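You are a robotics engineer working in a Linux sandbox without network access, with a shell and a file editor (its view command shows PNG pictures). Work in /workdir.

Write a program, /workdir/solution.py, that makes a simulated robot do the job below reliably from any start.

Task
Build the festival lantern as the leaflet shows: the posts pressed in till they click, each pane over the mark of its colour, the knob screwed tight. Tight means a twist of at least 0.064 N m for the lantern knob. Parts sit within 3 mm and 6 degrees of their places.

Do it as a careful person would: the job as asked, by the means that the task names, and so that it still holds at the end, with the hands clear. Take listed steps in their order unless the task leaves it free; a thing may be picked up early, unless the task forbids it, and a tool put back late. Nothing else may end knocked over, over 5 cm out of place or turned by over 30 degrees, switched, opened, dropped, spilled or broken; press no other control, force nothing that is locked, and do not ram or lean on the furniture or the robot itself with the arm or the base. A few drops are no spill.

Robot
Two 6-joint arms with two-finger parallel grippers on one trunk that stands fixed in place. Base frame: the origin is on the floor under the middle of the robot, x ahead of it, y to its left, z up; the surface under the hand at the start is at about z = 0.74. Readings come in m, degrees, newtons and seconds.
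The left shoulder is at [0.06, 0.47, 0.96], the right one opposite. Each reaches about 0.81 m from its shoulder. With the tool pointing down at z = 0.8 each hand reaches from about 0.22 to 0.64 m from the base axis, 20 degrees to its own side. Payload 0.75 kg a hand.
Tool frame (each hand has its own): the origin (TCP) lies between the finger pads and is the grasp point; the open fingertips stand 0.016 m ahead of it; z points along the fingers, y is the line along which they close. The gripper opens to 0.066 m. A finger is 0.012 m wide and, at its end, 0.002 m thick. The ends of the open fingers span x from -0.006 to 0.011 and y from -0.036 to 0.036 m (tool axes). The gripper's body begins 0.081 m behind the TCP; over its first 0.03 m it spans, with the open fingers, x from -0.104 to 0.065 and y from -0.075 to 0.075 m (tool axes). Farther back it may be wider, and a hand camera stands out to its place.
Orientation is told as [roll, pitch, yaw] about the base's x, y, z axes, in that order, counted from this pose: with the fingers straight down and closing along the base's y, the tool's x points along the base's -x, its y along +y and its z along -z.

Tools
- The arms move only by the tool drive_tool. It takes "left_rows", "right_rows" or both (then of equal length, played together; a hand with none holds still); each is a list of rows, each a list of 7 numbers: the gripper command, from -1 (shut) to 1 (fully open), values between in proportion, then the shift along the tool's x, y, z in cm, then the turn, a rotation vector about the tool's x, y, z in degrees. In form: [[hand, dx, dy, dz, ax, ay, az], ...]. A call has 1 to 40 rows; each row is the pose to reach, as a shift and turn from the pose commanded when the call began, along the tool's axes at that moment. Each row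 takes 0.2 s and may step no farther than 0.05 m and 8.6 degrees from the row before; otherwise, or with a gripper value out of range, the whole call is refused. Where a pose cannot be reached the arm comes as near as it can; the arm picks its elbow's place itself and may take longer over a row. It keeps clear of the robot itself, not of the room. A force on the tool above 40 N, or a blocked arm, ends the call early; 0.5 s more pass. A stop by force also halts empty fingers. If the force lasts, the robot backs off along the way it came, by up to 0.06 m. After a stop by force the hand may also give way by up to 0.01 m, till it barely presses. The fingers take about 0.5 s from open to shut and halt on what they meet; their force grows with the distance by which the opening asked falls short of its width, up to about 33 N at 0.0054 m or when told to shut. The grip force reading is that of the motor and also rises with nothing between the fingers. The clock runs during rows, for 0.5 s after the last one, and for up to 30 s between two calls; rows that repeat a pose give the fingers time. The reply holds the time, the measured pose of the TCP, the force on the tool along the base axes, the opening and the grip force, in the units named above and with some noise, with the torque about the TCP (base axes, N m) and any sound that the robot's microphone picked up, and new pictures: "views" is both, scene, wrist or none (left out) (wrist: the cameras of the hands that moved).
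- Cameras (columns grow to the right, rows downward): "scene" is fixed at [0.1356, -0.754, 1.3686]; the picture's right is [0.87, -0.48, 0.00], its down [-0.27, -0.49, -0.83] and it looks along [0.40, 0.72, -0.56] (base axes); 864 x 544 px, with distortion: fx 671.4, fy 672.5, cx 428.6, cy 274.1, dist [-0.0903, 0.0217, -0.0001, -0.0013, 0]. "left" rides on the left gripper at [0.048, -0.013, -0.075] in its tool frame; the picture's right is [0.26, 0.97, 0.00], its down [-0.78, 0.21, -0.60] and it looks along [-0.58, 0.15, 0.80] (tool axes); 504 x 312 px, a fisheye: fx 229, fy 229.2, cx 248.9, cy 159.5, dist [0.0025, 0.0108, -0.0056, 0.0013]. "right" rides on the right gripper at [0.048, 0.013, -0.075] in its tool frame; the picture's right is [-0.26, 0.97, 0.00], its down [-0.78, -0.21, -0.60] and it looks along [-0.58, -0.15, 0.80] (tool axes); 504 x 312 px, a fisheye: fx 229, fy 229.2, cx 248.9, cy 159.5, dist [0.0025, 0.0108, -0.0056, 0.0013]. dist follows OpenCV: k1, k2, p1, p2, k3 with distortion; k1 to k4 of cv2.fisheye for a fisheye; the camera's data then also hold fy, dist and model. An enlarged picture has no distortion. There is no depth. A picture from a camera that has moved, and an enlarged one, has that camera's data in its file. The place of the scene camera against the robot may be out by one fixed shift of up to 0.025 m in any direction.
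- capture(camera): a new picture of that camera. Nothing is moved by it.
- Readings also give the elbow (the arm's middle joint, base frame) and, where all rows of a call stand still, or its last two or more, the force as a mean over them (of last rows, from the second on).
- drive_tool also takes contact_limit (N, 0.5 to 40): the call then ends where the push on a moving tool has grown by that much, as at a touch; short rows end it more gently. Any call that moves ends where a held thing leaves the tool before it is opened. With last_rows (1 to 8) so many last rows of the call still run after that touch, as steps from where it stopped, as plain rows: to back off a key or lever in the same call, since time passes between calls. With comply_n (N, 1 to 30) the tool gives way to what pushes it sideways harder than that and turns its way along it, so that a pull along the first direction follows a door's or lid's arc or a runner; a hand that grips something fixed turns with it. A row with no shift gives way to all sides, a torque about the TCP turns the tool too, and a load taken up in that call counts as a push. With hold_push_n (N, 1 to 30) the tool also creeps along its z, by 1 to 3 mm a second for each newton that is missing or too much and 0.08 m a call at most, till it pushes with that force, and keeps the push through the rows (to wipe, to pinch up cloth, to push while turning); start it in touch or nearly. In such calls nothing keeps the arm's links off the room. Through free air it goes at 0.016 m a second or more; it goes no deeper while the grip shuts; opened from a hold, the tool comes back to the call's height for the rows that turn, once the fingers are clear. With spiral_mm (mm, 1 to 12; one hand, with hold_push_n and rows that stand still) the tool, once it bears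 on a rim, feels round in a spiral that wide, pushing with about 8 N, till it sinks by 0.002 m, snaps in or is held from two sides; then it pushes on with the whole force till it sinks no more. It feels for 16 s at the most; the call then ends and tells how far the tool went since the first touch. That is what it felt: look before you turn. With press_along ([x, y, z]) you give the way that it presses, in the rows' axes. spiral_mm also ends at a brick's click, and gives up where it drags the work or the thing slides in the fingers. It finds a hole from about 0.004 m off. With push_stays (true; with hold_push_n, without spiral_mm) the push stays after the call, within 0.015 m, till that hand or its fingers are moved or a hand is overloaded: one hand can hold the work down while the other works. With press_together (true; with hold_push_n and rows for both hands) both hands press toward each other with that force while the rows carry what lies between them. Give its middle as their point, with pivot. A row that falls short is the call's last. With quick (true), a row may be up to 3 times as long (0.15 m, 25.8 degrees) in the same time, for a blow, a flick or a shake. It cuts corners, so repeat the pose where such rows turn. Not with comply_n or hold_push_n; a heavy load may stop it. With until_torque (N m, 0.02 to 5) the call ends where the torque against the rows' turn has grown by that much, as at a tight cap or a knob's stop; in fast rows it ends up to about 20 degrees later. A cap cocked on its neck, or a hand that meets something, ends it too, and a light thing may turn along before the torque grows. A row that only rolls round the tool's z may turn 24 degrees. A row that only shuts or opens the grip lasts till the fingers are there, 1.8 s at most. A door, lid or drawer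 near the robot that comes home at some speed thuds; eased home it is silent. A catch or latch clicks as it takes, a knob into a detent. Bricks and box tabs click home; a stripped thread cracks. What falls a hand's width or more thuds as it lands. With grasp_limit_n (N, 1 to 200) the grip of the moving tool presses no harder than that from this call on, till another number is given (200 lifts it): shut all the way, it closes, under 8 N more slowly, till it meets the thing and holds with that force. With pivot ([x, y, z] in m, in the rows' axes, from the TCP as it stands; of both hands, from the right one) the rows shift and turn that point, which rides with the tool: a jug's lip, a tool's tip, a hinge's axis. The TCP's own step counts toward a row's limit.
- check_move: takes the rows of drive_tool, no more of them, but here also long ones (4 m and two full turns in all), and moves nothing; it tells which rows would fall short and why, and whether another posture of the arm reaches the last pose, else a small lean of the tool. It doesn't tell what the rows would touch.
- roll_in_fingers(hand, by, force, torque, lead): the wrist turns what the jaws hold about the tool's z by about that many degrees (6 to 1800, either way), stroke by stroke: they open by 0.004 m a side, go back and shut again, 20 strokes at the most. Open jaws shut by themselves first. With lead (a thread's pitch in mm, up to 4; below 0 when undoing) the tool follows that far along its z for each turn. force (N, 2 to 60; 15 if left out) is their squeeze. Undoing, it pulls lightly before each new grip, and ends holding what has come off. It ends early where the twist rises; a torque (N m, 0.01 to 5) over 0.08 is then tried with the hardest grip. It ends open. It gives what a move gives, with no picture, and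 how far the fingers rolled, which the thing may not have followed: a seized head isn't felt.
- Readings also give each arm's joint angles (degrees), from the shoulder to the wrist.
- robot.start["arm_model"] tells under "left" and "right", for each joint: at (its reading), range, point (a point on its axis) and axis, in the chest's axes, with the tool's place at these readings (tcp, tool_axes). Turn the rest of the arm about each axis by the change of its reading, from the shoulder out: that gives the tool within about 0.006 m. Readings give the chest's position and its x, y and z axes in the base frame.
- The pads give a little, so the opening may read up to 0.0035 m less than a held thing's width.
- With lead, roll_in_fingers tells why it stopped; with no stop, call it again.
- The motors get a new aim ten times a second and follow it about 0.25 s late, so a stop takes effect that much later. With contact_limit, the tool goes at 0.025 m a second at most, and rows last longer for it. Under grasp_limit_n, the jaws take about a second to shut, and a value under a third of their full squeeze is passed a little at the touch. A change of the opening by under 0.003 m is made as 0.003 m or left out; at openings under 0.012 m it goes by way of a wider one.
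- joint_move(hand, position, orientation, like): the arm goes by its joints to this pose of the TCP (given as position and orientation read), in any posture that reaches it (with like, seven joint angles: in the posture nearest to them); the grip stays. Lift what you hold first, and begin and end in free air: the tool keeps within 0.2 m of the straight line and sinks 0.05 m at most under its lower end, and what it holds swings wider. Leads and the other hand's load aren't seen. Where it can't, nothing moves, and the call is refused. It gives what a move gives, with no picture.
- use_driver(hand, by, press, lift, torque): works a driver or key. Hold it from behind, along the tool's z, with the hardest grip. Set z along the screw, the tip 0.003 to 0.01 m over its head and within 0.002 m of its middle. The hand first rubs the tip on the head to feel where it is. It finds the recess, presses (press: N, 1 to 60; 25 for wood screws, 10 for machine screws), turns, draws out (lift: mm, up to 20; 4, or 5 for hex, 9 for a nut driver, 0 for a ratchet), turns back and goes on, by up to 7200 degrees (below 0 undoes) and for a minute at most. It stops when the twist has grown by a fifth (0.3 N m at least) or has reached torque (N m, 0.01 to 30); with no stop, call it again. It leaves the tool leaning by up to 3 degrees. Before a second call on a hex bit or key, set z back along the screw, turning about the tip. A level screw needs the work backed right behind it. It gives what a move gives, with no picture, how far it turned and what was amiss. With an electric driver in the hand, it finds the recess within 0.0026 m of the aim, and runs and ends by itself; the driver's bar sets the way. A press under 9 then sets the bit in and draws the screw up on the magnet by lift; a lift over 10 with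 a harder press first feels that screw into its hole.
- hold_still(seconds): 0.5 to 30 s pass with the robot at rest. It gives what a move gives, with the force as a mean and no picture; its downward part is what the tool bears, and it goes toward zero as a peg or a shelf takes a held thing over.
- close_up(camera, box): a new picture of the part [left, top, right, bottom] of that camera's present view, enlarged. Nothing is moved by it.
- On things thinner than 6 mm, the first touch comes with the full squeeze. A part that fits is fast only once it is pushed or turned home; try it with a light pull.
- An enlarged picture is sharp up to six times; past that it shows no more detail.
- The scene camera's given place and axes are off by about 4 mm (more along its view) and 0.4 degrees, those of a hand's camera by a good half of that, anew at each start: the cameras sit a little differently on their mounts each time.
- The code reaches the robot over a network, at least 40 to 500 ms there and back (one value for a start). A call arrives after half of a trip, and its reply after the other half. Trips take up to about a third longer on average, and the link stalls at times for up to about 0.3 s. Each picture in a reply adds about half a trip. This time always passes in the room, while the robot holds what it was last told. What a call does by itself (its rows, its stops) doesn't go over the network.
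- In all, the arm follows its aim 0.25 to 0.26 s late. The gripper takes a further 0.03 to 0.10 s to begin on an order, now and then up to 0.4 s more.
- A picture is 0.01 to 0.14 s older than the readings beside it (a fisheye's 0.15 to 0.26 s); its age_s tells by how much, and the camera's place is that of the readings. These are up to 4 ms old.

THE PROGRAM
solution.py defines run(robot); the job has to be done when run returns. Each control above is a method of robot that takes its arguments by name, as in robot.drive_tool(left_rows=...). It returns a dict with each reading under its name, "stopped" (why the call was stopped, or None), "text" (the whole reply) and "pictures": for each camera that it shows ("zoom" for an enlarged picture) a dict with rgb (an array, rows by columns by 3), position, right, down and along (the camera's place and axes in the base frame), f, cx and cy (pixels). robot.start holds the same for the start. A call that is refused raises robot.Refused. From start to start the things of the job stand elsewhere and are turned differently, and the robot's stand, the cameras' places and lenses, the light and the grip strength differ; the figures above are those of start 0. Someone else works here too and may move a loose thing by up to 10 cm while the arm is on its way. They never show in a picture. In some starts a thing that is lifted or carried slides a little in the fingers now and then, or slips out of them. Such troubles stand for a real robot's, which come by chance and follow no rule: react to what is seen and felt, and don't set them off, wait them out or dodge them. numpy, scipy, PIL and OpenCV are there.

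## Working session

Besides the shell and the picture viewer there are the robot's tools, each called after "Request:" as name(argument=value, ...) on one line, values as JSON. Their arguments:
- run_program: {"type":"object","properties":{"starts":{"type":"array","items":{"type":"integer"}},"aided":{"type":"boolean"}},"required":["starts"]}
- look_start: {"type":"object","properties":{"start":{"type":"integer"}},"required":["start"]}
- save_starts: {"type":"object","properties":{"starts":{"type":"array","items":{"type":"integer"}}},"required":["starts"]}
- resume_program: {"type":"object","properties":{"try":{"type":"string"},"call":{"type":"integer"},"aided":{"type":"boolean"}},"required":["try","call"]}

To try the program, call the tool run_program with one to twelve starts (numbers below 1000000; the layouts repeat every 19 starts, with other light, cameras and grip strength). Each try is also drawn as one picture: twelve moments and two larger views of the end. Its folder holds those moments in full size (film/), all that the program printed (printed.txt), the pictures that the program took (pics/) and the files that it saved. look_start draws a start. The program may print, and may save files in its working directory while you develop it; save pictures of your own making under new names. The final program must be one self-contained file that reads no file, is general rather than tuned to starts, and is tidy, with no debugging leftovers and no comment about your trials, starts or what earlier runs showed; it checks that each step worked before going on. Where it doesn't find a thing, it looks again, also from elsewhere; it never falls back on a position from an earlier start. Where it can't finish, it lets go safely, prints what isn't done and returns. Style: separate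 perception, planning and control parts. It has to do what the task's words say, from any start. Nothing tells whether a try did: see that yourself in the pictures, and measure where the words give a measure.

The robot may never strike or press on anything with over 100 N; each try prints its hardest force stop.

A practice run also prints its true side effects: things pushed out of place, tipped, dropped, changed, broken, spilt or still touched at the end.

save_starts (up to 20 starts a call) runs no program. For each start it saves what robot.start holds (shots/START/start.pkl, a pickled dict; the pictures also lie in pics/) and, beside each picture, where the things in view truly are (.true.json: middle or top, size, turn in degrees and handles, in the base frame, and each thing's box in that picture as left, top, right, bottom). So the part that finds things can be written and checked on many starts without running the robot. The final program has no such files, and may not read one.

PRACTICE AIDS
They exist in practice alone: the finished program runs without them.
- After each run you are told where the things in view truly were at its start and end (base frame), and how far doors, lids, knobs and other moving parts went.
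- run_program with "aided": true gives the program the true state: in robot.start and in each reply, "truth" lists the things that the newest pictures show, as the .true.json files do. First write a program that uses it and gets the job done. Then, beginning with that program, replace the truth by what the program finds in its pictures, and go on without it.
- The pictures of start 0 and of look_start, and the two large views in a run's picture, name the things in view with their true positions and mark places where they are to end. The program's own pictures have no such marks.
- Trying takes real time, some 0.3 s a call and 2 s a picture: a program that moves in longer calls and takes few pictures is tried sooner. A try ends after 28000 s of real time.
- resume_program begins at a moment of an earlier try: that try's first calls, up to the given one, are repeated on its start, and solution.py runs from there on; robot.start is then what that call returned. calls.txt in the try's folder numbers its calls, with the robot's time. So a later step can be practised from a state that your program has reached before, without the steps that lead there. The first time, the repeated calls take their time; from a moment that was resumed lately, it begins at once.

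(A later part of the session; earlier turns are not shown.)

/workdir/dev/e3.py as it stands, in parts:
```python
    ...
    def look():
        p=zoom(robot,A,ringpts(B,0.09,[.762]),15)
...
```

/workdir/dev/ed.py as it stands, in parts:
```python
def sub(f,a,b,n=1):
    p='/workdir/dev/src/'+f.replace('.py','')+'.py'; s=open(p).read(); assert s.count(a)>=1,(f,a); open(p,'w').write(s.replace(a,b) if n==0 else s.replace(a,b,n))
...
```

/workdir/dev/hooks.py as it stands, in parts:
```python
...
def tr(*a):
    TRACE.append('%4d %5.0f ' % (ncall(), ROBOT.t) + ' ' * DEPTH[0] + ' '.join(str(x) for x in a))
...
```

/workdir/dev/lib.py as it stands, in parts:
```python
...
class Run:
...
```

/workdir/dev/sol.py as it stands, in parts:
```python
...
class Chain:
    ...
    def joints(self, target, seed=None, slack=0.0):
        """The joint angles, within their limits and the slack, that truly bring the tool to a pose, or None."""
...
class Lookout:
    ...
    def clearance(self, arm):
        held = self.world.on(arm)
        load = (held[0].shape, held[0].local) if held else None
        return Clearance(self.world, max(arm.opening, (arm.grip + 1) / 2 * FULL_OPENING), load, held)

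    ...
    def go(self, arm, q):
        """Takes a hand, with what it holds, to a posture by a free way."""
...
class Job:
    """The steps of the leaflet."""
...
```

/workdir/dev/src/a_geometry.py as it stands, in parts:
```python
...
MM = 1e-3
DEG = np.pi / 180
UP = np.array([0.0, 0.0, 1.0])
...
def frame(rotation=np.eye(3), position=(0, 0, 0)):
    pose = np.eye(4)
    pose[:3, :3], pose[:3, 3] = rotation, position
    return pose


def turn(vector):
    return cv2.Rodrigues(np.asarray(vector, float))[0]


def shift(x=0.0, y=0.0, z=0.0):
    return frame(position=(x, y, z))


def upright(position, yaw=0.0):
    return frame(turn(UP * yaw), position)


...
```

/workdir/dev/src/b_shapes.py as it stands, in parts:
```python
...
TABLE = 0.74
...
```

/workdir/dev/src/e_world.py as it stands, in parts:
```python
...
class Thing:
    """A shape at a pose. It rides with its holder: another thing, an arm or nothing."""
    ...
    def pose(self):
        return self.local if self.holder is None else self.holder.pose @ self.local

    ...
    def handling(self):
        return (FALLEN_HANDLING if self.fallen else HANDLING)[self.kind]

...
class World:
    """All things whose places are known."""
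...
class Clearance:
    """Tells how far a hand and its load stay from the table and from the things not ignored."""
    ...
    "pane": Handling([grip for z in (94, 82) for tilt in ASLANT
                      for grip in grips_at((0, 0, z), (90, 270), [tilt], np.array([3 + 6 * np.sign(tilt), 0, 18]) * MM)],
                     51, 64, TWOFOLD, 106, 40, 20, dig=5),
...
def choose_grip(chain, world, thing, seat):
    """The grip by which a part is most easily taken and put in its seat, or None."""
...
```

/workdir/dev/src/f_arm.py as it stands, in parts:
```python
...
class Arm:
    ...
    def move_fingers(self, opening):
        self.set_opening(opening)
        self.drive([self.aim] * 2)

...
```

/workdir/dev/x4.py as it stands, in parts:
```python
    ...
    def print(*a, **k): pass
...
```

```bash
cd /workdir && cat dev/src/c_vision.py && cat dev/hooks.py && cat dev/build.sh && ls dev tmp | head -150
```

```text
# ======================================================================================
# Perception
# ======================================================================================

REACHES = (1.5 * MM, 0.8 * MM, 0.5 * MM)      # how far a fit looks for each edge, round by round


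class Lens:
    """A pinhole or fisheye projection."""

    def __init__(self, data):
        self.focal = np.array([data["f"], data.get("fy", data["f"])], float)
        self.centre = np.array([data["cx"], data["cy"]], float)
        self.fisheye = np.array(data["dist"], float) if data.get("model") == "fisheye" else None
        self.size = np.array(data["rgb"].shape[1::-1])

    def project(self, rays):
        if self.fisheye is None:
            return self.centre + self.focal * rays[..., :2] / np.maximum(rays[..., 2:], 1e-4)
        off = np.maximum(norm(rays[..., :2], axis=-1, keepdims=True), 1e-9)
        angle = np.arctan2(off, rays[..., 2:])
        k1, k2, k3, k4 = self.fisheye
        a2 = np.minimum(angle, 1.5) ** 2
        return self.centre + self.focal * rays[..., :2] / off * angle * (1 + a2 * (k1 + a2 * (k2 + a2 * (k3 + a2 * k4))))

    def inside(self, pixels, border=2):
        within = np.all((pixels > border) & (pixels < self.size - 1 - border), axis=-1)
        if self.fisheye is not None:
            within &= norm(pixels - self.centre, axis=-1) < 0.49 * self.size[0]
        return within


class Picture:
    """What a hand's camera saw, with the camera's true pose and the things that block its view."""

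    def __init__(self, data, pose, blockers):
        self.lens, self.rgb = Lens(data), np.asarray(data["rgb"], np.float32)
        self.smooth = cv2.GaussianBlur(self.rgb, (0, 0), 0.8)
        self.pose, self.blockers = pose, blockers

    @property
    def eye(self):
        return self.pose[:3, 3]

    def project(self, points):
        return self.lens.project((points - self.eye) @ self.pose[:3, :3])

    def shows(self, points, others=()):
        """Whether the points lie in the picture, clear of the fingers and of other things."""
        shown = self.lens.inside(self.project(points))
        for (shape, pose), margin in [(b, 1.5 * MM) for b in self.blockers] + [(o, 0.7 * MM) for o in others]:
            rest = np.flatnonzero(shown)
            if len(rest):
                local = inv(pose)
                shown[rest] = ~shape.hides(apply(local, self.eye), apply(local, points[rest]), margin)
        return shown

    def sample(self, pixels, image=None):
        pixels = pixels.astype(np.float32).reshape(len(pixels), -1, 2)
        return cv2.remap(self.smooth if image is None else image, pixels, None, cv2.INTER_LINEAR,
                         borderMode=cv2.BORDER_REPLICATE)


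class Probes:
    """Short scan lines across the edges that a thing would show in a picture."""

    SPACING = 0.5

    def __init__(self, picture, shape, pose, reach, others):
        points, tangents, tints = shape.edges(apply(inv(pose), picture.eye))
        world = apply(pose, points)
        shown = picture.shows(world, others)
        points, tangents, tints, world = points[shown], tangents[shown], tints[shown], world[shown]
        pixels = picture.project(world)
        moves = np.stack([picture.project(world + 1e-5 * axis) - pixels for axis in pose[:3, :3].T], -1) / 1e-5
        along = np.einsum("nij,nj->ni", moves, tangents)
        across = unit(along[:, ::-1] * [1, -1])
        pull = np.einsum("ni,nij->nj", across, moves)
        self.count = len(points)
        self.scale = norm(pull, axis=1)                       # pixels for each metre
        self.jacobian = np.c_[pull, np.cross(points, pull)]   # pixels for each unit of twist
        self.weight = np.minimum(norm(along, axis=1) / np.maximum(self.scale, 1e-9), 1)
        if not self.count:
            return
        self.half = int(np.clip(reach * np.median(self.scale), 2.5, 90) / self.SPACING) + 2
        self.offsets = np.arange(-self.half, self.half + 1) * self.SPACING
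        lines = pixels[:, None] + across[:, None] * self.offsets[:, None]
        colours = np.mean([picture.sample(lines + (unit(along) * k)[:, None]) for k in (-1.5, 0, 1.5)], axis=0)
        change = np.gradient(colours, self.SPACING, axis=1)
        self.steepness = norm(change, axis=2)
        relative = change / (colours + 15)
        strength = self.steepness / (norm(colours, axis=2) + 40)
        agreement = np.einsum("nsc,nc->ns", unit(relative), tints)
        gate = np.where(tints.any(1)[:, None], np.clip(agreement * 2 - 0.4, 0, 1), 1)
        self.response = np.tanh((strength / 0.025) ** 1.5) * gate * picture.lens.inside(lines, 1)
        self.peaks = np.zeros(self.response.shape, bool)
        middle = self.steepness[:, 1:-1]
        self.peaks[:, 1:-1] = (middle > self.steepness[:, :-2]) & (middle >= self.steepness[:, 2:])
        self.quality = self.peaks * self.response * np.sqrt(self.steepness / (self.steepness.max(1, keepdims=True) + 1e-6))

    def scores(self, steps, blur):
        """How well the edges are met after each of these twists."""
        kernel = np.exp(-0.5 * (np.arange(-3 * blur, 3 * blur + 0.1, self.SPACING) / blur) ** 2)
        side = len(kernel) // 2
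        padded = np.pad(self.quality, ((0, 0), (side, len(kernel))))
        spread = np.max([padded[:, i:i + len(self.offsets)] * k for i, k in enumerate(kernel)], axis=0)
        spread[:, [0, -1]] = 0
        spread = (spread * self.weight[:, None]).astype(np.float32)
        rows = np.arange(self.count)
        out = []
        for chunk in np.array_split(steps, len(steps) // 2000 + 1):
            index = np.clip(np.rint(chunk @ self.jacobian.T / self.SPACING).astype(int) + self.half, 0, 2 * self.half)
            out.append(spread[rows, index].sum(1))
        return np.concatenate(out)

    def match(self, reach):
        """For each scan line the offset of the likeliest edge, in pixels, and its strength."""
        sigma = np.maximum(reach * self.scale / 1.5, 1.2)[:, None]
        i = np.clip((self.quality * np.exp(-0.5 * (self.offsets / sigma) ** 2)).argmax(1), 1, 2 * self.half - 1)
        rows = np.arange(self.count)
        before, top, after = (self.steepness[rows, i + k] for k in (-1, 0, 1))
        fine = np.clip(0.5 * (before - after) / np.minimum(before - 2 * top + after, -1e-6), -1, 1)
        return self.offsets[i] + fine * self.SPACING, self.response[rows, i] * self.peaks[rows, i]


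class Fit:
    """A pose found in pictures: share is the part of the expected edges that was met."""

    def __init__(self, pose, share=0.0, count=0, covariance=None):
        self.pose, self.share, self.count, self.covariance = pose, share, count, covariance


def spread_of(shifts, turns, about=np.eye(4)):
    """A covariance of a thing's twists, from deviations in millimetres and degrees of a frame on it."""
    rotation, place = about[:3, :3], about[:3, 3]
    carry = np.block([[rotation, np.cross(place, rotation.T).T], [np.zeros((3, 3)), rotation]])
    return carry @ np.diag(np.r_[np.broadcast_to(shifts, 3) * MM, np.broadcast_to(turns, 3) * DEG] ** 2) @ carry.T


def scan_poses(pictures, shape, pose, covariance, others, keep):
    """The best few poses on a grid that spans the uncertainty of the given pose."""
    root = np.linalg.cholesky(covariance)
    first = [p for p in (Probes(picture, shape, pose, 0, others) for picture in pictures) if p.count]
    if not first:
        return [pose]
    moved = np.vstack([p.jacobian @ root / p.scale[:, None] for p in first])
    probes = [p for p in (Probes(picture, shape, pose, 2.5 * norm(moved, axis=1).max(), others) for picture in pictures)
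              if p.count]
    effect = np.vstack([p.jacobian @ root for p in probes])
    values, directions = np.linalg.eigh(effect.T @ effect / len(effect))
    sizes = np.sqrt(np.maximum(values, 1e-12))
    cell = 1.2
    while np.prod(2 * np.floor(2.5 * sizes / cell) + 1) > 30000:
        cell *= 1.15
    grid = np.stack(np.meshgrid(*[np.arange(-n, n + 1) * cell / size for size, n in
                                  zip(sizes, np.floor(2.5 * sizes / cell))]), -1).reshape(-1, 6)
    grid = grid[norm(grid, axis=1) < 3.2]
    steps = grid @ directions.T @ root.T
    scores = sum(p.scores(steps, 0.75 * cell) for p in probes) / len(effect) - 0.004 * (grid ** 2).sum(1)
    best = []
    for _ in range(keep):
        i = scores.argmax()
        best.append(pose @ twist(steps[i]))
        scores[norm((grid - grid[i]) * sizes, axis=1) < 2.5 * cell] = -np.inf
        if np.isinf(scores.max()):
            break
    return best


def refine_pose(pictures, shape, pose, expected, covariance, others, reaches):
    """Pulls the thing's edges onto those of the pictures, from a pose that is nearly right."""
    stiffness = inv(covariance)
    fit = Fit(pose)
    for reach in reaches:
        probes = [p for p in (Probes(picture, shape, pose, reach, others) for picture in pictures) if p.count]
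        if not probes:
            return fit
        offsets, strengths = (np.concatenate(x) for x in zip(*[p.match(reach) for p in probes]))
        jacobian, scale, weight = (np.concatenate([getattr(p, name) for p in probes])
                                   for name in ("jacobian", "scale", "weight"))
        noise = np.hypot(0.3, 0.1 * MM * scale)
        drift = untwist(inv(expected) @ pose)
        step = np.zeros(6)
        for width in np.geomspace(np.maximum(reach * scale / 2, noise), noise, 6):
            miss = offsets - jacobian @ step
            trust = 0.25 * weight * strengths / (1 + (miss / width) ** 2) ** 2 / noise ** 2
            information = jacobian.T @ (jacobian * trust[:, None]) + stiffness
            step = np.linalg.solve(information, jacobian.T @ (trust * offsets) - stiffness @ drift)
        pose = pose @ twist(step)
        met = weight * np.minimum(2 * strengths, 1) * np.exp(-0.5 * ((offsets - jacobian @ step) / (2 * noise)) ** 2)
        fit = Fit(pose, met.sum() / weight.sum(), met.sum(), inv(information))
    return fit


def surprise(expected, pose, covariance):
    """The square of how many deviations a pose lies from the expected one."""
    drift = untwist(inv(expected) @ pose)
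    return drift @ np.linalg.solve(covariance, drift)


def fit_pose(pictures, shape, expected, covariance, others=(), keep=3):
    """The pose near the expected one at which the shape fits the pictures best."""
    fits = [refine_pose(pictures, shape, pose, expected, covariance, others, REACHES)
            for pose in scan_poses(pictures, shape, expected, covariance, others, keep)]
    return max(fits, key=lambda fit: fit.share - 0.004 * surprise(expected, fit.pose, covariance))


def fit_slid(picture, shape, expected, covariance, others, slides):
    """Like fit_pose, but follows a thing that lies far out, or that has slid along its own z by one of these lengths."""
    fit = fit_pose([picture], shape, expected, covariance, others)
    for _ in range(2):
        if surprise(expected, fit.pose, covariance) < 3:
            break
        expected, again = fit.pose, fit_pose([picture], shape, fit.pose, covariance, others)
        if again.share < fit.share + 0.02:
            break
        fit = again
    fits = [(fit.share, fit)]
    for slide in slides:
        start = fit.pose @ shift(z=slide)
        other = refine_pose([picture], shape, start, start, covariance, others, REACHES)
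        fits.append((other.share - 0.04 - 3 * abs(slide), other))
    return max(fits, key=lambda option: option[0])[1]


def tints_of(rgb):
    """Colours as the logarithms of red over green, of blue over green and of their brightness."""
    logs = np.log(np.asarray(rgb, np.float32) + 10)
    return np.stack([logs[..., 0] - logs[..., 1], logs[..., 2] - logs[..., 1], logs.mean(-1)], -1)


def vivid_likeness(rgb, paint):
    """From 0 to 1, how much each pixel has the hue and depth of a paint, however bright."""
    def chroma(values):
        logs = np.log(np.asarray(values, np.float32) + 10)
        return logs - logs.mean(-1, keepdims=True)

    pixels, wanted = chroma(rgb), chroma(PAINT[paint])
    depth = norm(pixels, axis=-1) + 1e-6
    cosine = pixels @ unit(wanted) / depth
    return np.clip((cosine - 0.8) / 0.12, 0, 1) * np.clip(depth / norm(wanted) * 5 - 1.2, 0, 1)


class TopView:
    """A picture laid onto a grid over the table, as if all that it shows lay at one height."""

    CELL = 3 * MM
    UNSEEN = 0.25

    def __init__(self, picture, area=WORK_AREA, others=()):
        self.picture, self.others = picture, others
        self.grid = np.stack(np.meshgrid(*[np.arange(a, b, self.CELL) for a, b in zip(*area)], [TABLE], indexing="ij"), -1)[:, :, 0]
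        self.pixels, self.paint, self.layer = (functools.cache(f) for f in (self.pixels, self.paint, self.layer))

    def pixels(self, height):
        points = self.grid + UP * height
        return self.picture.project(points), self.picture.shows(points.reshape(-1, 3), self.others).reshape(points.shape[:2])

    def paint(self, name):
        """How much each pixel looks like a paint. Plain paints are told by comparing them with the table."""
        picture = self.picture
        if isinstance(name, tuple):
            return np.max([self.paint(one) for one in name], axis=0)
        if name not in PLAIN_PAINT:
            return vivid_likeness(picture.smooth, name).astype(np.float32)
        tints = tints_of(picture.smooth)
        table = picture.sample(picture.project(TABLE_SAMPLES), tints)[picture.shows(TABLE_SAMPLES), 0]
        warm = table[vivid_likeness(np.exp(np.c_[table[:, 0], 0 * table[:, 0], table[:, 1]] + 5), "table") > 0.5]
        table = np.median(warm[warm[:, 2] >= np.median(warm[:, 2]) - 0.15], axis=0) if len(warm) > 20 else tints_of(PAINT["table"])
        middle, spread = np.array(PLAIN_PAINT[name])
        return np.exp(-0.5 * (((tints - table - middle) / spread) ** 2).sum(-1) ** 2 / 4).astype(np.float32)

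    def layer(self, paint, height):
        pixels, shown = self.pixels(height)
        return np.where(shown, self.picture.sample(pixels, self.paint(paint)), self.UNSEEN).astype(np.float32)

    def mean_around(self, layer, points):
        """For each cell the mean of the layer at these points around it."""
        index = np.rint(points[:, :2] / self.CELL).astype(int)
        half = np.abs(index).max()
        kernel = np.zeros((2 * half + 1, 2 * half + 1), np.float32)
        np.add.at(kernel, tuple((index + half).T), 1 / len(points))
        return cv2.filter2D(layer, -1, kernel, borderType=cv2.BORDER_REPLICATE)

    def spot(self, pattern, count):
        """The likeliest places of a pattern: scores, and poses on the table."""
        scores = np.array([sum(weight * self.mean_around(self.layer(paint, height), points @ turn(UP * yaw).T)
                               for paint, height, points, weight in pattern.patches) for yaw in pattern.yaws])
        best, yaws = scores.max(0), pattern.yaws[scores.argmax(0)]
        found = []
        for _ in range(count):
            cell = np.unravel_index(best.argmax(), best.shape)
            found.append((best[cell], upright(self.grid[cell], yaws[cell])))
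            best[norm(self.grid - self.grid[cell], axis=2) < 0.02] = -np.inf
        return found


def spot_fallen(views, shape, paint):
    """Yields the likeliest poses of a thing that may lie or lean in any way, by its paint in several views."""
    cell, random = TopView.CELL * np.array([1, 1, 2]), np.random.default_rng(0)
    volume = np.mean([np.dstack([view.layer(paint, cell[2] * k) for k in range(20)]) for view in views], axis=0)
    cells = np.indices(volume.shape).reshape(3, -1).T * cell + views[0].grid[0, 0]
    section = box(np.arange(-0.06, 0.06, 3 * MM), [0], np.arange(-0.08, 0.08, 6 * MM))
    outside = ((section + shape.middle) @ shape.hull.planes[:, :3].T + shape.hull.planes[:, 3]).max(1)
    inner, outer = (random.permutation(section[chosen])[:40] for chosen in (outside < 0, abs(outside - 6 * MM) < 3 * MM))

    def scores(places, rotations):
        body, halo = (places[:, None] + points @ rotations.transpose(0, 2, 1) for points in (inner, outer))
        paints = [map_coordinates(volume, ((points - cells[0]) / cell).T, order=1, mode="nearest").mean(0)
                  for points in (body, halo)]
        lowest = body[..., 2].min(1) - TABLE
        return paints[0] - paints[1] - 8 * np.maximum(abs(lowest - 0.018) - 0.018, 0)

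    for _ in range(3):
        odds = volume.ravel().astype(float) ** 6 + 1e-12
        places = random.choice(cells, 30000, p=odds / odds.sum())
        angles = random.normal((0, 80, 0), (360, 25, 20), (len(places), 3))
        rotations = Rotation.from_euler("ZXZ", angles, degrees=True).as_matrix()
        for size in np.geomspace(1, 0.1, 9):
            best = np.argsort(-scores(places, rotations))[:200].repeat(20)
            steps = random.normal(0, size, (len(best), 6)) * (np.arange(len(best)) % 20 > 0)[:, None]
            places = places[best] + steps[:, :3] * 5 * MM
            rotations = rotations[best] @ Rotation.from_rotvec(steps[:, 3:] * 8 * DEG).as_matrix()
        if scores(places[:1], rotations[:1])[0] < 0.15:
            return
        yield frame(rotations[0], places[0]) @ shift(*-shape.middle)
        volume[(norm(cells - places[0], axis=1) < 0.035).reshape(volume.shape)] = 0


def pane_colour(picture, pose, others):
    """The colour of the pane at this pose, or None if it does not show plainly."""
    points = apply(pose, box(np.linspace(-0.022, 0.022, 12), [0], np.linspace(0.03, 0.1, 15)))
    points = points[picture.shows(points, others)]
    if len(points) < 10:
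        return None
    rgb = picture.sample(picture.project(points))
    votes = np.array([vivid_likeness(rgb, colour).mean() for colour in PANE_COLOURS])
    return PANE_COLOURS[votes.argmax()] if votes.max() > 0.2 + 2 * np.median(votes) else None


def free_table(views, base):
    """For each cell of the views' grid, how far it is to the nearest place that is not bare table."""
    bare = np.max([view.layer("table", 0) for view in views], axis=0) > 0.5
    bare |= norm(views[0].grid - base, axis=2) < 0.095
    bare = cv2.morphologyEx(bare.astype(np.uint8), cv2.MORPH_CLOSE, np.ones((4, 4), np.uint8))
    return cv2.distanceTransform(np.pad(bare, 1), cv2.DIST_L2, 5)[1:-1, 1:-1] * TopView.CELL


# ---------------------------------------------------------------- development hooks
import pickle, time, traceback, sys, types, io, base64, zlib
np.set_printoptions(suppress=True, precision=1, linewidth=200)
LOG = []; PICS = []; MOVES = []; NOTES = []; FITS = []; CKPT = {}; TRACE = []; DEPTH = [0]; CALL0 = [0]; EVENTS = []
def ncall(): return CALL0[0] + len(LOG) - 1
def tr(*a):
    TRACE.append('%4d %5.0f ' % (ncall(), ROBOT.t) + ' ' * DEPTH[0] + ' '.join(str(x) for x in a))
def mmdeg(g): return np.r_[g[:3] * 1e3, g[3:] / DEG]
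def _strip(r):
    r = dict(r); r['pictures'] = {c: {k: v for k, v in p.items() if k != 'rgb'} for c, p in r.get('pictures', {}).items()}; return r
class Rec:
    def __init__(s, robot):
        s.r = robot; s.start = robot.start; s.Refused = robot.Refused; s.real = {}; s.t = robot.start.get('t', 0); s.truth = robot.start.get('truth')
        LOG.append(('start', {}, _strip(robot.start)))
    def __getattr__(s, name):
        f = getattr(s.r, name)
        def g(**k):
            t0 = time.time()
            try: r = f(**k)
            except s.Refused as e:
                tr('REFUSED', name, e); raise
            s.real[name] = s.real.get(name, 0) + time.time() - t0
            LOG.append((name, k, _strip(r))); s.t = r.get('t', s.t); s.truth = r.get('truth', s.truth)
            odd = {a: b for a, b in r.items() if not a.startswith(('left_', 'right_', 'chest', 'text', 'truth', 'pictures', 'arm_model', 'mean force')) and a != 't' and 'allow a turn' not in a and b is not None and name not in ('capture', 'close_up')}
            if odd: tr('!', name, str(odd.get('stopped') or '')[:200], str({a: b for a, b in odd.items() if 'stopped' not in a})[:200])
            return r
        return g
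_as_picture = Arm.as_picture
def _as_picture2(self, data):
    p = _as_picture(self, data); p.index = len(PICS); p.call = ncall(); p.tool = self.pose
    PICS.append(dict(side=self.side, pose=p.pose, tool=p.tool, q=p.q, opening=self.opening, call=ncall(), f=data['f'], cx=data['cx'], cy=data['cy'], position=np.array(data['position'])))
    return p
Arm.as_picture = _as_picture2
_creep = Arm.creep
def _creep2(self, path, *a, **k):
    q0 = self.q.copy(); lag = self.lag.copy(); aim0 = self.aim.copy(); r = _creep(self, path, *a, **k)
    MOVES.append(dict(side=self.side, q0=q0, aim0=aim0, path=np.array(path), q=self.q.copy(), aim=self.aim.copy(), lag=lag, stopped=r, call=ncall(), k=k, a=a))
    tr('creep', len(path), 'miss', mmdeg(gap(self.chain.pose(path[-1]), self.pose)), 'F', np.array(self.reply[self.side + '_force']), 'op %.1f' % (self.opening * 1e3))
    return r
Arm.creep = _creep2
_fit_pose, _fit_slid, INNER = fit_pose, fit_slid, [0]
def fit_slid(picture, shape, expected, covariance, others, slides):
    INNER[0] = 1; f = _fit_slid(picture, shape, expected, covariance, others, slides); INNER[0] = 0
    return _note_fit(f, [picture], shape, expected, covariance, others)
def fit_pose(pictures, shape, expected, covariance, others=(), keep=3):
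    f = _fit_pose(pictures, shape, expected, covariance, others, keep)
    return f if INNER[0] else _note_fit(f, pictures, shape, expected, covariance, others)
def _note_fit(f, pictures, shape, expected, covariance, others):
    names = {id(v): k for k, v in SHAPES.items()}
    members = [(names.get(id(s)), T) for s, T in getattr(shape, 'members', [(shape, np.eye(4))])]
    FITS.append(dict(index=[p.index for p in pictures], call=pictures[0].call, members=members, expected=expected, cov=covariance, others=[(names.get(id(s)), T) for s, T in others], pose=f.pose, share=f.share, count=f.count))
    tr('fit#%d' % (len(FITS) - 1), members[0][0], 'pic', pictures[0].call, 'share %.2f n %.0f' % (f.share, f.count), mmdeg(gap(expected, f.pose)), 'at', f.pose[:3, 3] * 1e3)
    return f
def _show(x):
    if isinstance(x, Thing): return x.kind
    if isinstance(x, Arm): return x.side
    if isinstance(x, (str, bool, np.bool_)): return str(x)
    if isinstance(x, float): return '%.4f' % x
    return ''
def _wrap(cls, name, after=None):
    f = getattr(cls, name, None)
    if f is None: return
    def g(self, *a, **k):
        if after is None: tr('>', name, *[s for s in map(_show, a) if s])
        DEPTH[0] += 1; n = len(LOG)
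        try: r = f(self, *a, **k)
        except Trouble as e:
            if not getattr(e, 'told', 0): e.told = 1; tr('RAISE', type(e).__name__, e); EVENTS.append('%d:%s' % (ncall(), e))
            raise
        finally: DEPTH[0] -= 1
        if after: tr(name, after(self, r, len(LOG) - n, *a))
        elif _show(r): tr('<', name, _show(r))
        return r
    setattr(cls, name, g)
for _n in [n for n, v in vars(Job).items() if callable(v) and not n.startswith('_') and n not in ('height', 'emptiest', 'work', 'find_lantern', 'measure_held', 'release', 'call', 'count_clicks', 'turn_to_face', 'arrange_lantern')]: _wrap(Job, _n)
for _n in ('search', 'calibrate', 'read_colours', 'park', 'recognise'): _wrap(Lookout, _n)
_wrap(Arm, 'settle', lambda s, r, n, *a: 'miss %.2f calls %d wl %.2f q %s' % (r * 1e3, n, s.wrist_lag / DEG, (s.q / DEG).round()))
_wrap(Arm, 'sink', lambda s, r, n, tip, goal: '%s F %s' % ((apply(s.pose, tip) - goal) * 1e3, np.array(s.reply[s.side + '_force'])))
_wrap(Arm, 'press', lambda s, r, n, *a: 'clicks %s calls %d' % (s.clicks, n))
_wrap(Arm, 'bear_down', lambda s, r, n, *a: '%.0f at %s F %s op %.1f' % (a[1], s.pose[:3, 3] * 1e3, np.array(s.reply[s.side + '_force']), s.opening * 1e3))
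_wrap(Arm, 'move_fingers', lambda s, r, n, *a: 'op %.1f f %.0f' % (s.opening * 1e3, s.reply[s.side + '_grasp_force']))
_wrap(Arm, 'screw', lambda s, r, n, *a: '%s force %.1f q %.0f z %.1f' % (r, a[0], s.q[5] / DEG, s.pose[2, 3] * 1e3))
_wrap(Job, 'height', lambda s, r, n, *a: '%.1f' % (r * 1e3))
_wrap(Lookout, 'go', lambda s, r, n, arm, q: '%s %s' % (arm.pose[:3, 3] * 1e3, (q / DEG).round()))
class _P(pickle.Pickler):
    def persistent_id(self, o):
        if isinstance(o, Rec): return 'robot'
        if isinstance(o, Shape): return 'shape ' + next(k for k, v in SHAPES.items() if v is o)
        if isinstance(o, Picture): return 'none'
        if isinstance(o, type) and o.__module__ == Job.__module__: return 'class ' + o.__name__
class _U(pickle.Unpickler):
    def persistent_load(self, s):
        w = s.split(); return ROBOT if s == 'robot' else None if s == 'none' else SHAPES[w[1]] if w[0] == 'shape' else globals()[w[1]]
def checkpoint(job, name):
    for a in job.arms.values(): a.reply = _strip(a.reply)
    b = io.BytesIO(); _P(b).dump(job); CKPT[ncall()] = b.getvalue(); tr('CKPT', name)
class _Steps(list):
    def pop(self, i):
        r = list.pop(self, i); JOB.steps = list(self); checkpoint(JOB, r[0]); JOB.steps = self; return r
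_init = Job.__init__
def _init2(self, robot):
    globals()['JOB'] = self
    if 'RESUME' in globals() and robot.start['t'] > 1:
        one = min(RESUME, key=lambda r: abs(r[2] - robot.start['t']))
        CALL0[0] = one[0]; old = _U(io.BytesIO(zlib.decompress(base64.b64decode(one[1])))).load(); self.__dict__.update(old.__dict__)
        self.look.table_pictures = []
    else: _init(self, robot)
    if 'prepare' in globals(): prepare(self)
    self.steps = _Steps(self.steps)
Job.__init__ = _init2
_work = Job.work
def _work2(self):
    try: _work(self)
    except Exception: tr(traceback.format_exc()); raise
Job.work = _work2
_run = run
def run(robot):
    robot = Rec(robot); t0 = time.time(); globals()['ROBOT'] = robot
    try:
        (globals().get('experiment') or _run)(robot)
    except Exception:
        print(traceback.format_exc()[-130:]); tr(traceback.format_exc())
    finally:
        if 'JOB' in globals(): NOTES.append(('cal', {s: (a.chain.offsets, a.chain.mount) for s, a in JOB.arms.items()})); print('left to do', len(JOB.steps), EVENTS[:8])
        pickle.dump(dict(log=LOG, pics=PICS, moves=MOVES, notes=NOTES, fits=FITS, ckpt=CKPT), open('log.pkl', 'wb')); open('trace.txt', 'w').write('\n'.join(TRACE) + '\n')
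        print('real %.0f s' % (time.time() - t0), 'pics', len(PICS), 'cpu %.0f' % time.process_time())
#!/bin/bash
# build.sh [extra files] -> dev build ; build.sh final -> clean build.  Always writes dev/sol.py (importable, no hooks)
cd /workdir/dev
cat src/*.py > sol.py
if [ "$1" = final ]; then cp sol.py ../solution.py; else cat sol.py hooks.py "$@" > ../solution.py; fi
python3 -c "import ast;ast.parse(open('/workdir/solution.py').read())" && wc -l ../solution.py
dev:
an1.py
an2.py
an3.py
an4.py
an5.py
an6.py
base_exp.py
build.sh
e1.py
e2.py
e3.py
ed.py
fits.py
geo1.py
hooks.py
kin.py
lib.py
m1.py
m10.py
m11.py
m12.py
m13.py
m14.py
m15.py
m16.py
m17.py
m18.py
m19.py
m2.py
m20.py
m21.py
m22.py
m23.py
m24.py
m25.py
m26.py
m27.py
m28.py
m29.py
m3.py
m30.py
m31.py
m32.py
m33.py
m34.py
m35.py
m36.py
m37.py
m4.py
m5.py
m6.py
m7.py
m8.py
m9.py
mont.py
plot.py
q_base.py
resume.sh
sol.py
src
src_027
t_base.py
t_cal.py
t_fing.py
t_free.py
t_spot.py
tr.sh
x1.py
x2.py
x3.py
x4.py
x_common.py
x_knob.py
x_old.py
x_play.py

tmp:
L1.png
L10.png
L11.png
L12.png
L13.png
L14.png
L15.png
L2.png
L3.png
L4.png
L5.png
L6.png
L7.png
L8.png
L9.png
R1.png
R10.png
R11.png
R12.png
R13.png
R14.png
R15.png
R2.png
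R3.png
R4.png
R5.png
R6.png
R7.png
R8.png
R9.png
a.png
b.png
cal.pkl
m0.png
m1.png
m2.png
m3.png
m4.png
posts.pkl
press.npy
resume.py
truth.txt
```

```bash
cd /workdir && cat dev/src/d_chain.py && cat dev/lib.py && cat dev/resume.sh && tail -30 tmp/resume.py | cut -c1-200
```

```text
# ======================================================================================
# Planning
# ======================================================================================

JOINTS = [0, 1, 3, 4, 5, 6]          # the readings hold one entry that is no joint
LEAST_ELBOW = 33 * DEG               # straighter than this the arm cannot be placed well
LEAST_WRIST = 14 * DEG               # and straighter than this the wrist winds up
LIMIT_MARGIN = 7 * DEG


def tool_rotation(yaw, tilt=0.0, lean=0.0):
    """Fingers down and turned by yaw; tilt swings them away from the camera, lean to the side."""
    return turn(UP * yaw) @ turn([0, -tilt, 0]) @ turn([lean, 0, 0]) @ FINGERS_DOWN


def camera_pose(picture):
    axes = np.array([picture["right"], picture["down"], picture["along"]], float).T
    return frame(Rotation.from_matrix(axes).as_matrix(), picture["position"])


class Chain:
    """The kinematics of one arm. Joint angles are always those that the motors read."""

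    def __init__(self, start, side):
        model = start["arm_model"][side]
        chest = frame(np.array(start["chest axes"]).T, start["chest position"])
        self.home = np.array(model["at"])[JOINTS] * DEG
        self.axes = unit(np.array(model["axis"])[JOINTS] @ chest[:3, :3].T)
        self.points = apply(chest, np.array(model["point"])[JOINTS])
        self.limits = np.array(model["range"])[JOINTS] * DEG + [LIMIT_MARGIN, -LIMIT_MARGIN]
        self.limits[[2, 4], 0] = LEAST_ELBOW, LEAST_WRIST
        axes = Rotation.from_matrix(np.array(model["tool_axes"]).T).as_matrix()
        self.tool = chest @ frame(axes, model["tcp"])
        self.shoulder = self.points[1]
        self.hand_length = norm(self.tool[:3, 3] - self.points[4])
        self.given_mount = inv(self.tool) @ camera_pose(start["pictures"][side])
        self.mount = self.given_mount
        self.offsets = np.zeros(6)

    def links(self, q):
        """The tool's pose as the motors read it, with each joint's axis and point."""
        pose, axes, points = np.eye(4), np.empty((6, 3)), np.empty((6, 3))
        for j, (axis, point, angle) in enumerate(zip(self.axes, self.points, q - self.home)):
            axes[j], points[j] = pose[:3, :3] @ axis, pose[:3, :3] @ point + pose[:3, 3]
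            rotation = turn(axis * angle)
            pose = pose @ frame(rotation, point - rotation @ point)
        return pose @ self.tool, axes, points

    def read_pose(self, q):
        return self.links(q)[0]

    def pose(self, q):
        """Where the tool truly is."""
        return self.links(q + self.offsets)[0]

    def jacobian(self, q, point):
        """How a point that rides with the tool shifts and turns with each joint."""
        _, axes, points = self.links(q + self.offsets)
        return np.vstack([np.cross(axes, point - points).T, axes.T])

    def read_joints(self, target, seed):
        """The joint angles near the seed at which the motors read this pose, or None."""
        q = np.array(seed, float)
        for _ in range(30):
            pose, axes, points = self.links(q)
            error = np.r_[target[:3, 3] - pose[:3, 3],
                          cv2.Rodrigues(target[:3, :3] @ pose[:3, :3].T)[0].ravel()]
            if np.abs(error).max() < 2e-5:
                return q
            jac = np.vstack([np.cross(axes, pose[:3, 3] - points).T, axes.T])
            step = np.linalg.solve(jac.T @ jac + 1e-7 * np.eye(6), jac.T @ error)
            q += step * min(1, 0.5 / np.abs(step).max())
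        return None

    def wrist(self, pose):
        return pose[:3, 3] - self.hand_length * pose[:3, 2]

    def stretch(self, pose):
        return norm(self.wrist(pose) - self.shoulder)

    def joints(self, target, seed=None, slack=0.0):
        """The joint angles, within their limits and the slack, that truly bring the tool to a pose, or None."""
        if not 0.2 < self.stretch(target) < 0.603:
            return None
        if seed is None:
            azimuth = bearing(self.wrist(target) - self.shoulder)
            roll = wrap(bearing(target[:3, 1]) - np.pi / 2 - azimuth)
            seed = np.array([azimuth * self.axes[0, 2], 0.5, 1.3, 0.0, 1.3, 0.0])
            seed[5] = roll * np.sign(self.links(seed)[1][5, 2])
        q = self.read_joints(target, seed + self.offsets)
        if q is None:
            return None
        q -= self.offsets
        return q if np.all((q > self.limits[:, 0] - slack) & (q < self.limits[:, 1] + slack)) else None

    def sharpen(self, q, read_pose, turn_error):
        """Joint angles that are known only roughly, made exact by the pose that was read with them."""
        pose, axes, points = self.links(q)
        weights = 1 / np.r_[[0.05 * MM] * 3, [turn_error] * 3]
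        jac = np.vstack([np.cross(axes, pose[:3, 3] - points).T, axes.T]) * weights[:, None]
        return q + np.linalg.solve(jac.T @ jac + np.eye(6) / (0.05 * DEG) ** 2, jac.T @ (gap(pose, read_pose) * weights))

    def nudge(self, q, target, tip, fixed, give=0.15 * MM):
        """Joint angles near q that bring the tip, a point of the tool, to where the target pose has it.

        The fixed joints stay as they are; the tool's tilt and, by give, the tip's height make up for that.
        """
        weights = 1 / np.r_[0.1 * MM, 0.1 * MM, give, 1 * DEG, 1 * DEG, 0.5 * DEG]
        free = np.setdiff1d(np.arange(6), fixed)
        q = q.copy()
        for _ in range(2):
            pose = self.pose(q)
            error = np.r_[apply(target, tip) - apply(pose, tip), gap(pose, target)[3:]] * weights
            jac = self.jacobian(q, apply(pose, tip))[:, free] * weights[:, None]
            q[free] += np.linalg.solve(jac.T @ jac + np.eye(len(free)) / (3 * DEG) ** 2, jac.T @ error)
        return q

    def line(self, q, target, step):
        """Joint angles along the straight way of the tool to a pose, or None."""
        start = self.pose(q)
        move = gap(start, target)
        count = int(np.ceil(max(norm(move[:3]) / step, norm(move[3:]) / (5 * DEG), 1)))
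        path = []
        for share in np.arange(1, count + 1) / count:
            q = self.joints(frame(turn(move[3:] * share) @ start[:3, :3], start[:3, 3] + move[:3] * share), q, 5 * DEG)
            if q is None:
                return None
            path.append(q)
        return path

    def swing(self, q, goal):
        """Joint angles from one posture to another: the wrist goes straight and never winds up."""
        first, last = self.pose(q), self.pose(goal)
        a, b = self.wrist(first), self.wrist(last)
        far = max(norm(b - a), norm(last[:3, 3] - first[:3, 3]))
        count = int(np.ceil(max(far / 0.035, np.abs(goal - q).max() / (6.5 * DEG), 1)))
        path = []
        for share in np.arange(1, count) / count:
            between = q + (goal - q) * share
            rotation = self.pose(between)[:3, :3]
            found = self.joints(frame(rotation, a + (b - a) * share + self.hand_length * rotation[:, 2]), between)
            path.append(between if found is None else found)
        return path + [goal]


def calibrate(chains, sightings):
    """Fits joint offsets and camera mounts to sightings of the lantern base.

    A sighting holds the arm's side, its joint angles, the base's pose in the camera's frame
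    and a key that is the same for all sightings of the base in one place. Returns the base's
    pose for each key.
    """
    sides, keys = list(chains), sorted({s[3] for s in sightings})
    first = {}
    for side, q, seen, key in reversed(sightings):
        pose = chains[side].pose(q) @ chains[side].mount @ seen
        first[key] = [pose[0, 3], pose[1, 3], yaw_of(pose)]
    spread = np.tile(np.r_[[1.5 * DEG] * 6, [2 * MM] * 3, [0.25 * DEG] * 3], len(sides))

    def unpack(x):
        arms = {side: (x[12 * i:12 * i + 6], chains[side].given_mount @ twist(x[12 * i + 6:12 * i + 12]))
                for i, side in enumerate(sides)}
        rest = x[len(spread):]
        bases = {key: upright((*rest[1 + 3 * i:3 + 3 * i], rest[0]), rest[3 + 3 * i]) for i, key in enumerate(keys)}
        return arms, bases

    def errors(x):
        arms, bases = unpack(x)
        out = [x[:len(spread)] / spread, [(x[len(spread)] - TABLE - BASE_HEIGHT) / (2 * MM)]]
        for side, q, seen, key in sightings:
            offsets, mount = arms[side]
            miss = inv(bases[key]) @ chains[side].read_pose(q + offsets) @ mount @ seen
            out += [miss[:3, 3] / (0.25 * MM), cv2.Rodrigues(miss[:3, :3])[0].ravel() / (0.1 * DEG)]
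        return np.concatenate(out)

    guess = np.concatenate([np.r_[chains[side].offsets, untwist(inv(chains[side].given_mount) @ chains[side].mount)]
                            for side in sides] + [[TABLE + BASE_HEIGHT]] + [first[key] for key in keys])
    rough = least_squares(errors, guess, x_scale=0.01, max_nfev=10).x
    arms, bases = unpack(least_squares(errors, rough, x_scale=0.01, loss="soft_l1", f_scale=2, max_nfev=15).x)
    for side, (offsets, mount) in arms.items():
        chains[side].offsets, chains[side].mount = offsets, mount
    return bases


import pickle,json,glob,os,sys,time
from sol import *
np.set_printoptions(suppress=True,precision=2,linewidth=200)
class Fake: pass
class Run:
    def __init__(s,folder,recal=False):
        s.folder=folder if os.path.isdir(folder) else '/workdir/runs/'+folder
        d=pickle.load(open(s.folder+'/log.pkl','rb')); s.log,s.meta,s.moves,s.notes,s.fits=d['log'],d['pics'],d['moves'],d['notes'],d.get('fits')
        s.files=[f for f in sorted(glob.glob(s.folder+'/pics/*.png'),key=lambda f:int(os.path.basename(f).split('_')[0])) if not os.path.basename(f).startswith('000_')]
        st=dict(s.log[0][2])
        if 'arm_model' not in st or 'left' not in st['pictures'] or 'right' not in st['pictures']: st=pickle.load(open('/workdir/shots/%d/start.pkl'%(int(s.folder.split('start')[-1].split('_')[0])%19),'rb'))
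        for c in st['pictures']: st['pictures'][c]['rgb']=np.zeros((312,504,3))
        r=Fake(); r.start=st; s.arms={k:Arm(r,k) for k in ('left','right')}
        s.recal=recal
        for n in s.notes:
            if isinstance(n[0],str) and n[0]=='cal':
                for k,(o,m) in n[1].items(): s.arms[k].chain.offsets,s.arms[k].chain.mount=o,m
        s.byfile={}
        js=[json.load(open(f[:-4]+'.json')) for f in s.files]; j=0
        for m in s.meta:
            for k in range(j,len(js)):
                if abs(js[k]['f']-m['f'])<1e-6 and abs(js[k]['cx']-m['cx'])<1e-6 and norm(np.array(js[k]['position'])-m['position'])<1e-6:
                    m['file']=s.files[k]; m['json']=js[k]; j=k+1; s.byfile[int(os.path.basename(s.files[k]).split('_')[0])]=m; break
    def pic(s,n=None,index=None):
        m=s.byfile[n] if index is None else s.meta[index]; d=dict(m['json']); d['rgb']=cv2.imread(m['file'])[...,::-1].copy(); a=s.arms[m['side']]
        tool=a.chain.pose(m['q']) if s.recal else m['tool']
        p=Picture(d,tool@a.chain.mount if s.recal else m['pose'],a.fingers(tool,m['opening'])); p.q,p.tool,p.opening,p.name=m['q'],tool,m['opening'],os.path.basename(m['file']); return p
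def ray(p,uv):
    m=(np.array(uv,float)-p.lens.centre)/p.lens.focal
    if p.lens.fisheye is not None:
        m=least_squares(lambda a:p.lens.project(np.r_[unit(a)*np.sin(norm(a)),np.cos(norm(a))])-uv,m).x
        return p.pose[:3,:3]@np.r_[unit(m)*np.sin(norm(m)),np.cos(norm(m))]
    return unit(p.pose[:3,:3]@np.r_[m,1])
def on_z(p,uv,z):
    d=ray(p,uv); return p.eye+d*(z-p.eye[2])/d[2]
def tri(obs):
    A=0;b=0
    for p,uv in obs:
        d=ray(p,uv); M=np.eye(3)-np.outer(d,d); A=A+M; b=b+M@p.eye
    x=np.linalg.solve(A,b); return x,[round(norm(np.cross(x-p.eye,ray(p,uv)))*1e3,2) for p,uv in obs]
def ortho(p,o,ex,ey,xr,yr,px,grid=5):
    xs=np.arange(xr[0],xr[1],1/px); ys=np.arange(yr[1],yr[0],-1/px); X,Y=np.meshgrid(xs,ys)
    P=np.array(o)+X[...,None]*1e-3*np.array(ex)+Y[...,None]*1e-3*np.array(ey)
    im=cv2.remap(p.rgb,p.project(P).astype('f4'),None,cv2.INTER_CUBIC).clip(0,255).astype('u1')[...,::-1].copy()
    if grid:
        ov=im.copy()
        for x in range(int(np.ceil(xr[0]/grid))*grid,int(xr[1])+1,grid): u=int(round((x-xr[0])*px)); cv2.line(ov,(u,0),(u,len(ys)),(255,255,255)); cv2.putText(im,str(x),(u+2,12),0,.4,(0,255,255)); cv2.putText(ov,str(x),(u+2,12),0,.4,(0,255,255))
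        for y in range(int(np.ceil(yr[0]/grid))*grid,int(yr[1])+1,grid): v=int(round((yr[1]-y)*px)); cv2.line(ov,(0,v),(len(xs),v),(255,255,255)); cv2.putText(im,str(y),(2,v-2),0,.4,(0,255,255)); cv2.putText(ov,str(y),(2,v-2),0,.4,(0,255,255))
        im=cv2.addWeighted(im,.7,ov,.3,0)
    return im
def side(p,o,xr,yr,px,grid=5):
    d=unit((np.array(o)-p.eye)*[1,1,0]); return ortho(p,o,np.cross(d,UP),UP,xr,yr,px,grid)
def draw(p,items,scale=1.,others=(),bright=1.):
    im=cv2.resize((p.rgb*bright).clip(0,255)[...,::-1].astype('u1'),None,fx=scale,fy=scale,interpolation=cv2.INTER_CUBIC)
    for k,(sh,T) in enumerate(items):
        pts=apply(T,sh.edges(apply(inv(T),p.eye))[0]); ok=p.shows(pts,others)
        for u in p.project(pts[ok]): cv2.circle(im,tuple(int(round(v)) for v in ((u+.5)*scale-.5)*8),6,[(0,255,0),(255,255,0),(0,255,255)][k%3],-1,cv2.LINE_AA,3)
    cv2.putText(im,getattr(p,'name',''),(3,14),0,.5,(0,255,0),1)
    return im
def save(ims,name='a',cols=None):
    cols=cols or len(ims); rows=[]
    for i in range(0,len(ims),cols):
        g=ims[i:i+cols]; h=max(a.shape[0] for a in g); rows.append(np.hstack([np.pad(a,((0,h-a.shape[0]),(0,4),(0,0))) for a in g]))
    w=max(r.shape[1] for r in rows); cv2.imwrite(f'/workdir/tmp/{name}.png',np.vstack([np.pad(r,((0,4),(0,w-r.shape[1]),(0,0))) for r in rows]))
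#!/bin/bash
# resume.sh RUN:CALL,RUN:CALL [extra files] : dev build that resumes from checkpoints
cd /workdir/dev; python3 - "$1" <<'P'
import pickle,sys,zlib,base64
out=[]
for a in sys.argv[1].split(','):
    run,c=a.split(':'); c=int(c); d=pickle.load(open('/workdir/runs/%s/log.pkl'%run,'rb'))
    t=[float(l.split()[1]) for l in open('/workdir/runs/%s/trace.txt'%run) if 'CKPT' in l and int(l.split()[0])==c][0]
    out.append((c,base64.b64encode(zlib.compress(d['ckpt'][c])),t))
open('/workdir/tmp/resume.py','w').write('\nRESUME = %r\n'%out)
P
shift; ./build.sh /workdir/tmp/resume.py "$@"

RESUME = [(158, b'eJzlfHlcjNsff3tJCAlXdYdrCdVtXyydCIMWZb+RTNNTM9M0M2YmLbZcytJE3eZK9kgIKfvSdSLXlSWllBJS2rSjUMrvWWamZJq4P5fv7/WbP2ae5zyfc877s5zPc57Pe2ZClP5cMV8Ofwl6UZkUHo80m+0pdB27XrhGqC9Q5rI92XwhTdFVoB
```

```bash
cd /workdir/dev && python3 - <<'P'
from ed import *
sub('src/e_world.py','np.array([3 + 6 * np.sign(tilt), 0, 18]) * MM','np.array([3 - 6 * np.sign(tilt), 0, 18]) * MM') if False else None
P
cat ed.py; sed -i 's/np.array(\[3 + 6 \* np.sign(tilt), 0, 18\])/np.array([3 - 6 * np.sign(tilt), 0, 18])/' src/e_world.py; grep -n "np.sign(tilt)" src/e_world.py
cat > x_drop.py <<'P'

DROPS = []
def prepare(job):
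    take = Job.take
    def take2(self, arm, thing, seat):
        take(self, arm, thing, seat)
        if thing.kind in DROP_KINDS and not any(t is thing for t in DROPS):
            DROPS.append(thing)
            mid = (len(DROPS) + int(ROBOT.start['left_position'][0] * 1e4)) % 2
            if mid:
                goal = self.base.pose @ seat
                way = (goal[:3, 3] - thing.position) * [1, 1, 0]
                for lift in (0.03, 0.06, 0.1, 0.13):
                    q = arm.chain.joints(shift(*way * 0.3 + UP * lift) @ arm.pose, arm.q)
                    if q is not None and self.look.clearance(arm)(arm.chain.pose(q)) > 0.01:
                        self.look.go(arm, q); break
            tr('INJECT drop', thing.kind, mid, thing.position * 1e3)
            arm.move_fingers(arm.opening + 0.006); arm.move_fingers(0)
    Job.take = take2
    job.steps = [s for s in job.steps if s[1] not in SKIP]
P
echo 'DROP_KINDS = ("post",); SKIP = ("set_candle","set_pane","set_ring","set_dome","set_knob","tighten_knob")' > ../tmp/mode.py
./build.sh x_drop.py ../tmp/mode.py
cat > m38.py <<'P'
from lib import *
r=Run('027_start133'); ch=r.arms['left'].chain
w=World(); w.floor=TABLE
for kind,h in (('pane',1.5),('post',8.6)):
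  for spin in (0,30) if kind=='post' else (0,):
    for yaw in range(0,360,45):
        t=Thing(kind,frame(turn(UP*yaw*DEG)@turn([np.pi/2,0,0])@turn(UP*spin*DEG),(0.42,0.2,TABLE+h*MM))); t.fallen=True
        w.things=[w.things[0],t]
        seat=upright((0.36,0.0,0.762),60*DEG)
        g=choose_grip(ch,w,t,seat)
        print(kind,spin,yaw,None if g is None else ((ch.joints(t.pose@g)/DEG).round(), round(Clearance(w,t.handling.opening,ignore=[t])(t.pose@g)*1e3,1)))
P
python3 m38.py
```

```text
def sub(f,a,b,n=1):
    p='/workdir/dev/src/'+f.replace('.py','')+'.py'; s=open(p).read(); assert s.count(a)>=1,(f,a); open(p,'w').write(s.replace(a,b) if n==0 else s.replace(a,b,n))
def cut(f,a,b,new):
    """replace from a up to (not including) b"""
    p='/workdir/dev/src/'+f.replace('.py','')+'.py'; s=open(p).read(); i=s.index(a); j=s.index(b,i+1) if b else len(s); open(p,'w').write(s[:i]+new+s[j:])
206:                      for grip in grips_at((0, 0, z), (90, 270), [tilt], np.array([3 - 6 * np.sign(tilt), 0, 18]) * MM)],
2434 ../solution.py
pane 0 0 None
pane 0 45 None
pane 0 90 None
pane 0 135 (array([11., 60., 63., 33., 86., 50.]), np.float64(2.9))
pane 0 180 (array([   2.,   41.,  116.,   72.,   57., -146.]), np.float64(2.9))
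pane 0 225 None
pane 0 270 (array([ 67.,  31., 132., -98.,  39., 161.]), np.float64(2.9))
pane 0 315 (array([ 67.,  49.,  86., -47.,  70., -38.]), np.float64(2.9))
post 0 0 None
post 0 45 None
post 0 90 None
post 0 135 (array([  12.,   63.,   63.,   40.,   91., -131.]), np.float64(2.8))
post 0 180 (array([  6.,  37., 117.,  67.,  47.,  42.]), np.float64(2.9))
post 0 225 None
post 0 270 (array([ 59.,  29., 127., -86.,  28., -39.]), np.float64(3.3))
post 0 315 (array([ 68.,  53.,  85., -54.,  76., 146.]), np.float64(2.8))
post 30 0 None
post 30 45 None
post 30 90 None
post 30 135 (array([  12.,   63.,   63.,   40.,   91., -131.]), np.float64(2.8))
post 30 180 (array([  6.,  37., 117.,  67.,  47.,  42.]), np.float64(2.9))
post 30 225 None
post 30 270 (array([ 59.,  29., 127., -86.,  28., -39.]), np.float64(3.3))
post 30 315 (array([ 65.,  49.,  88., -48.,  68., -38.]), np.float64(2.9))
```

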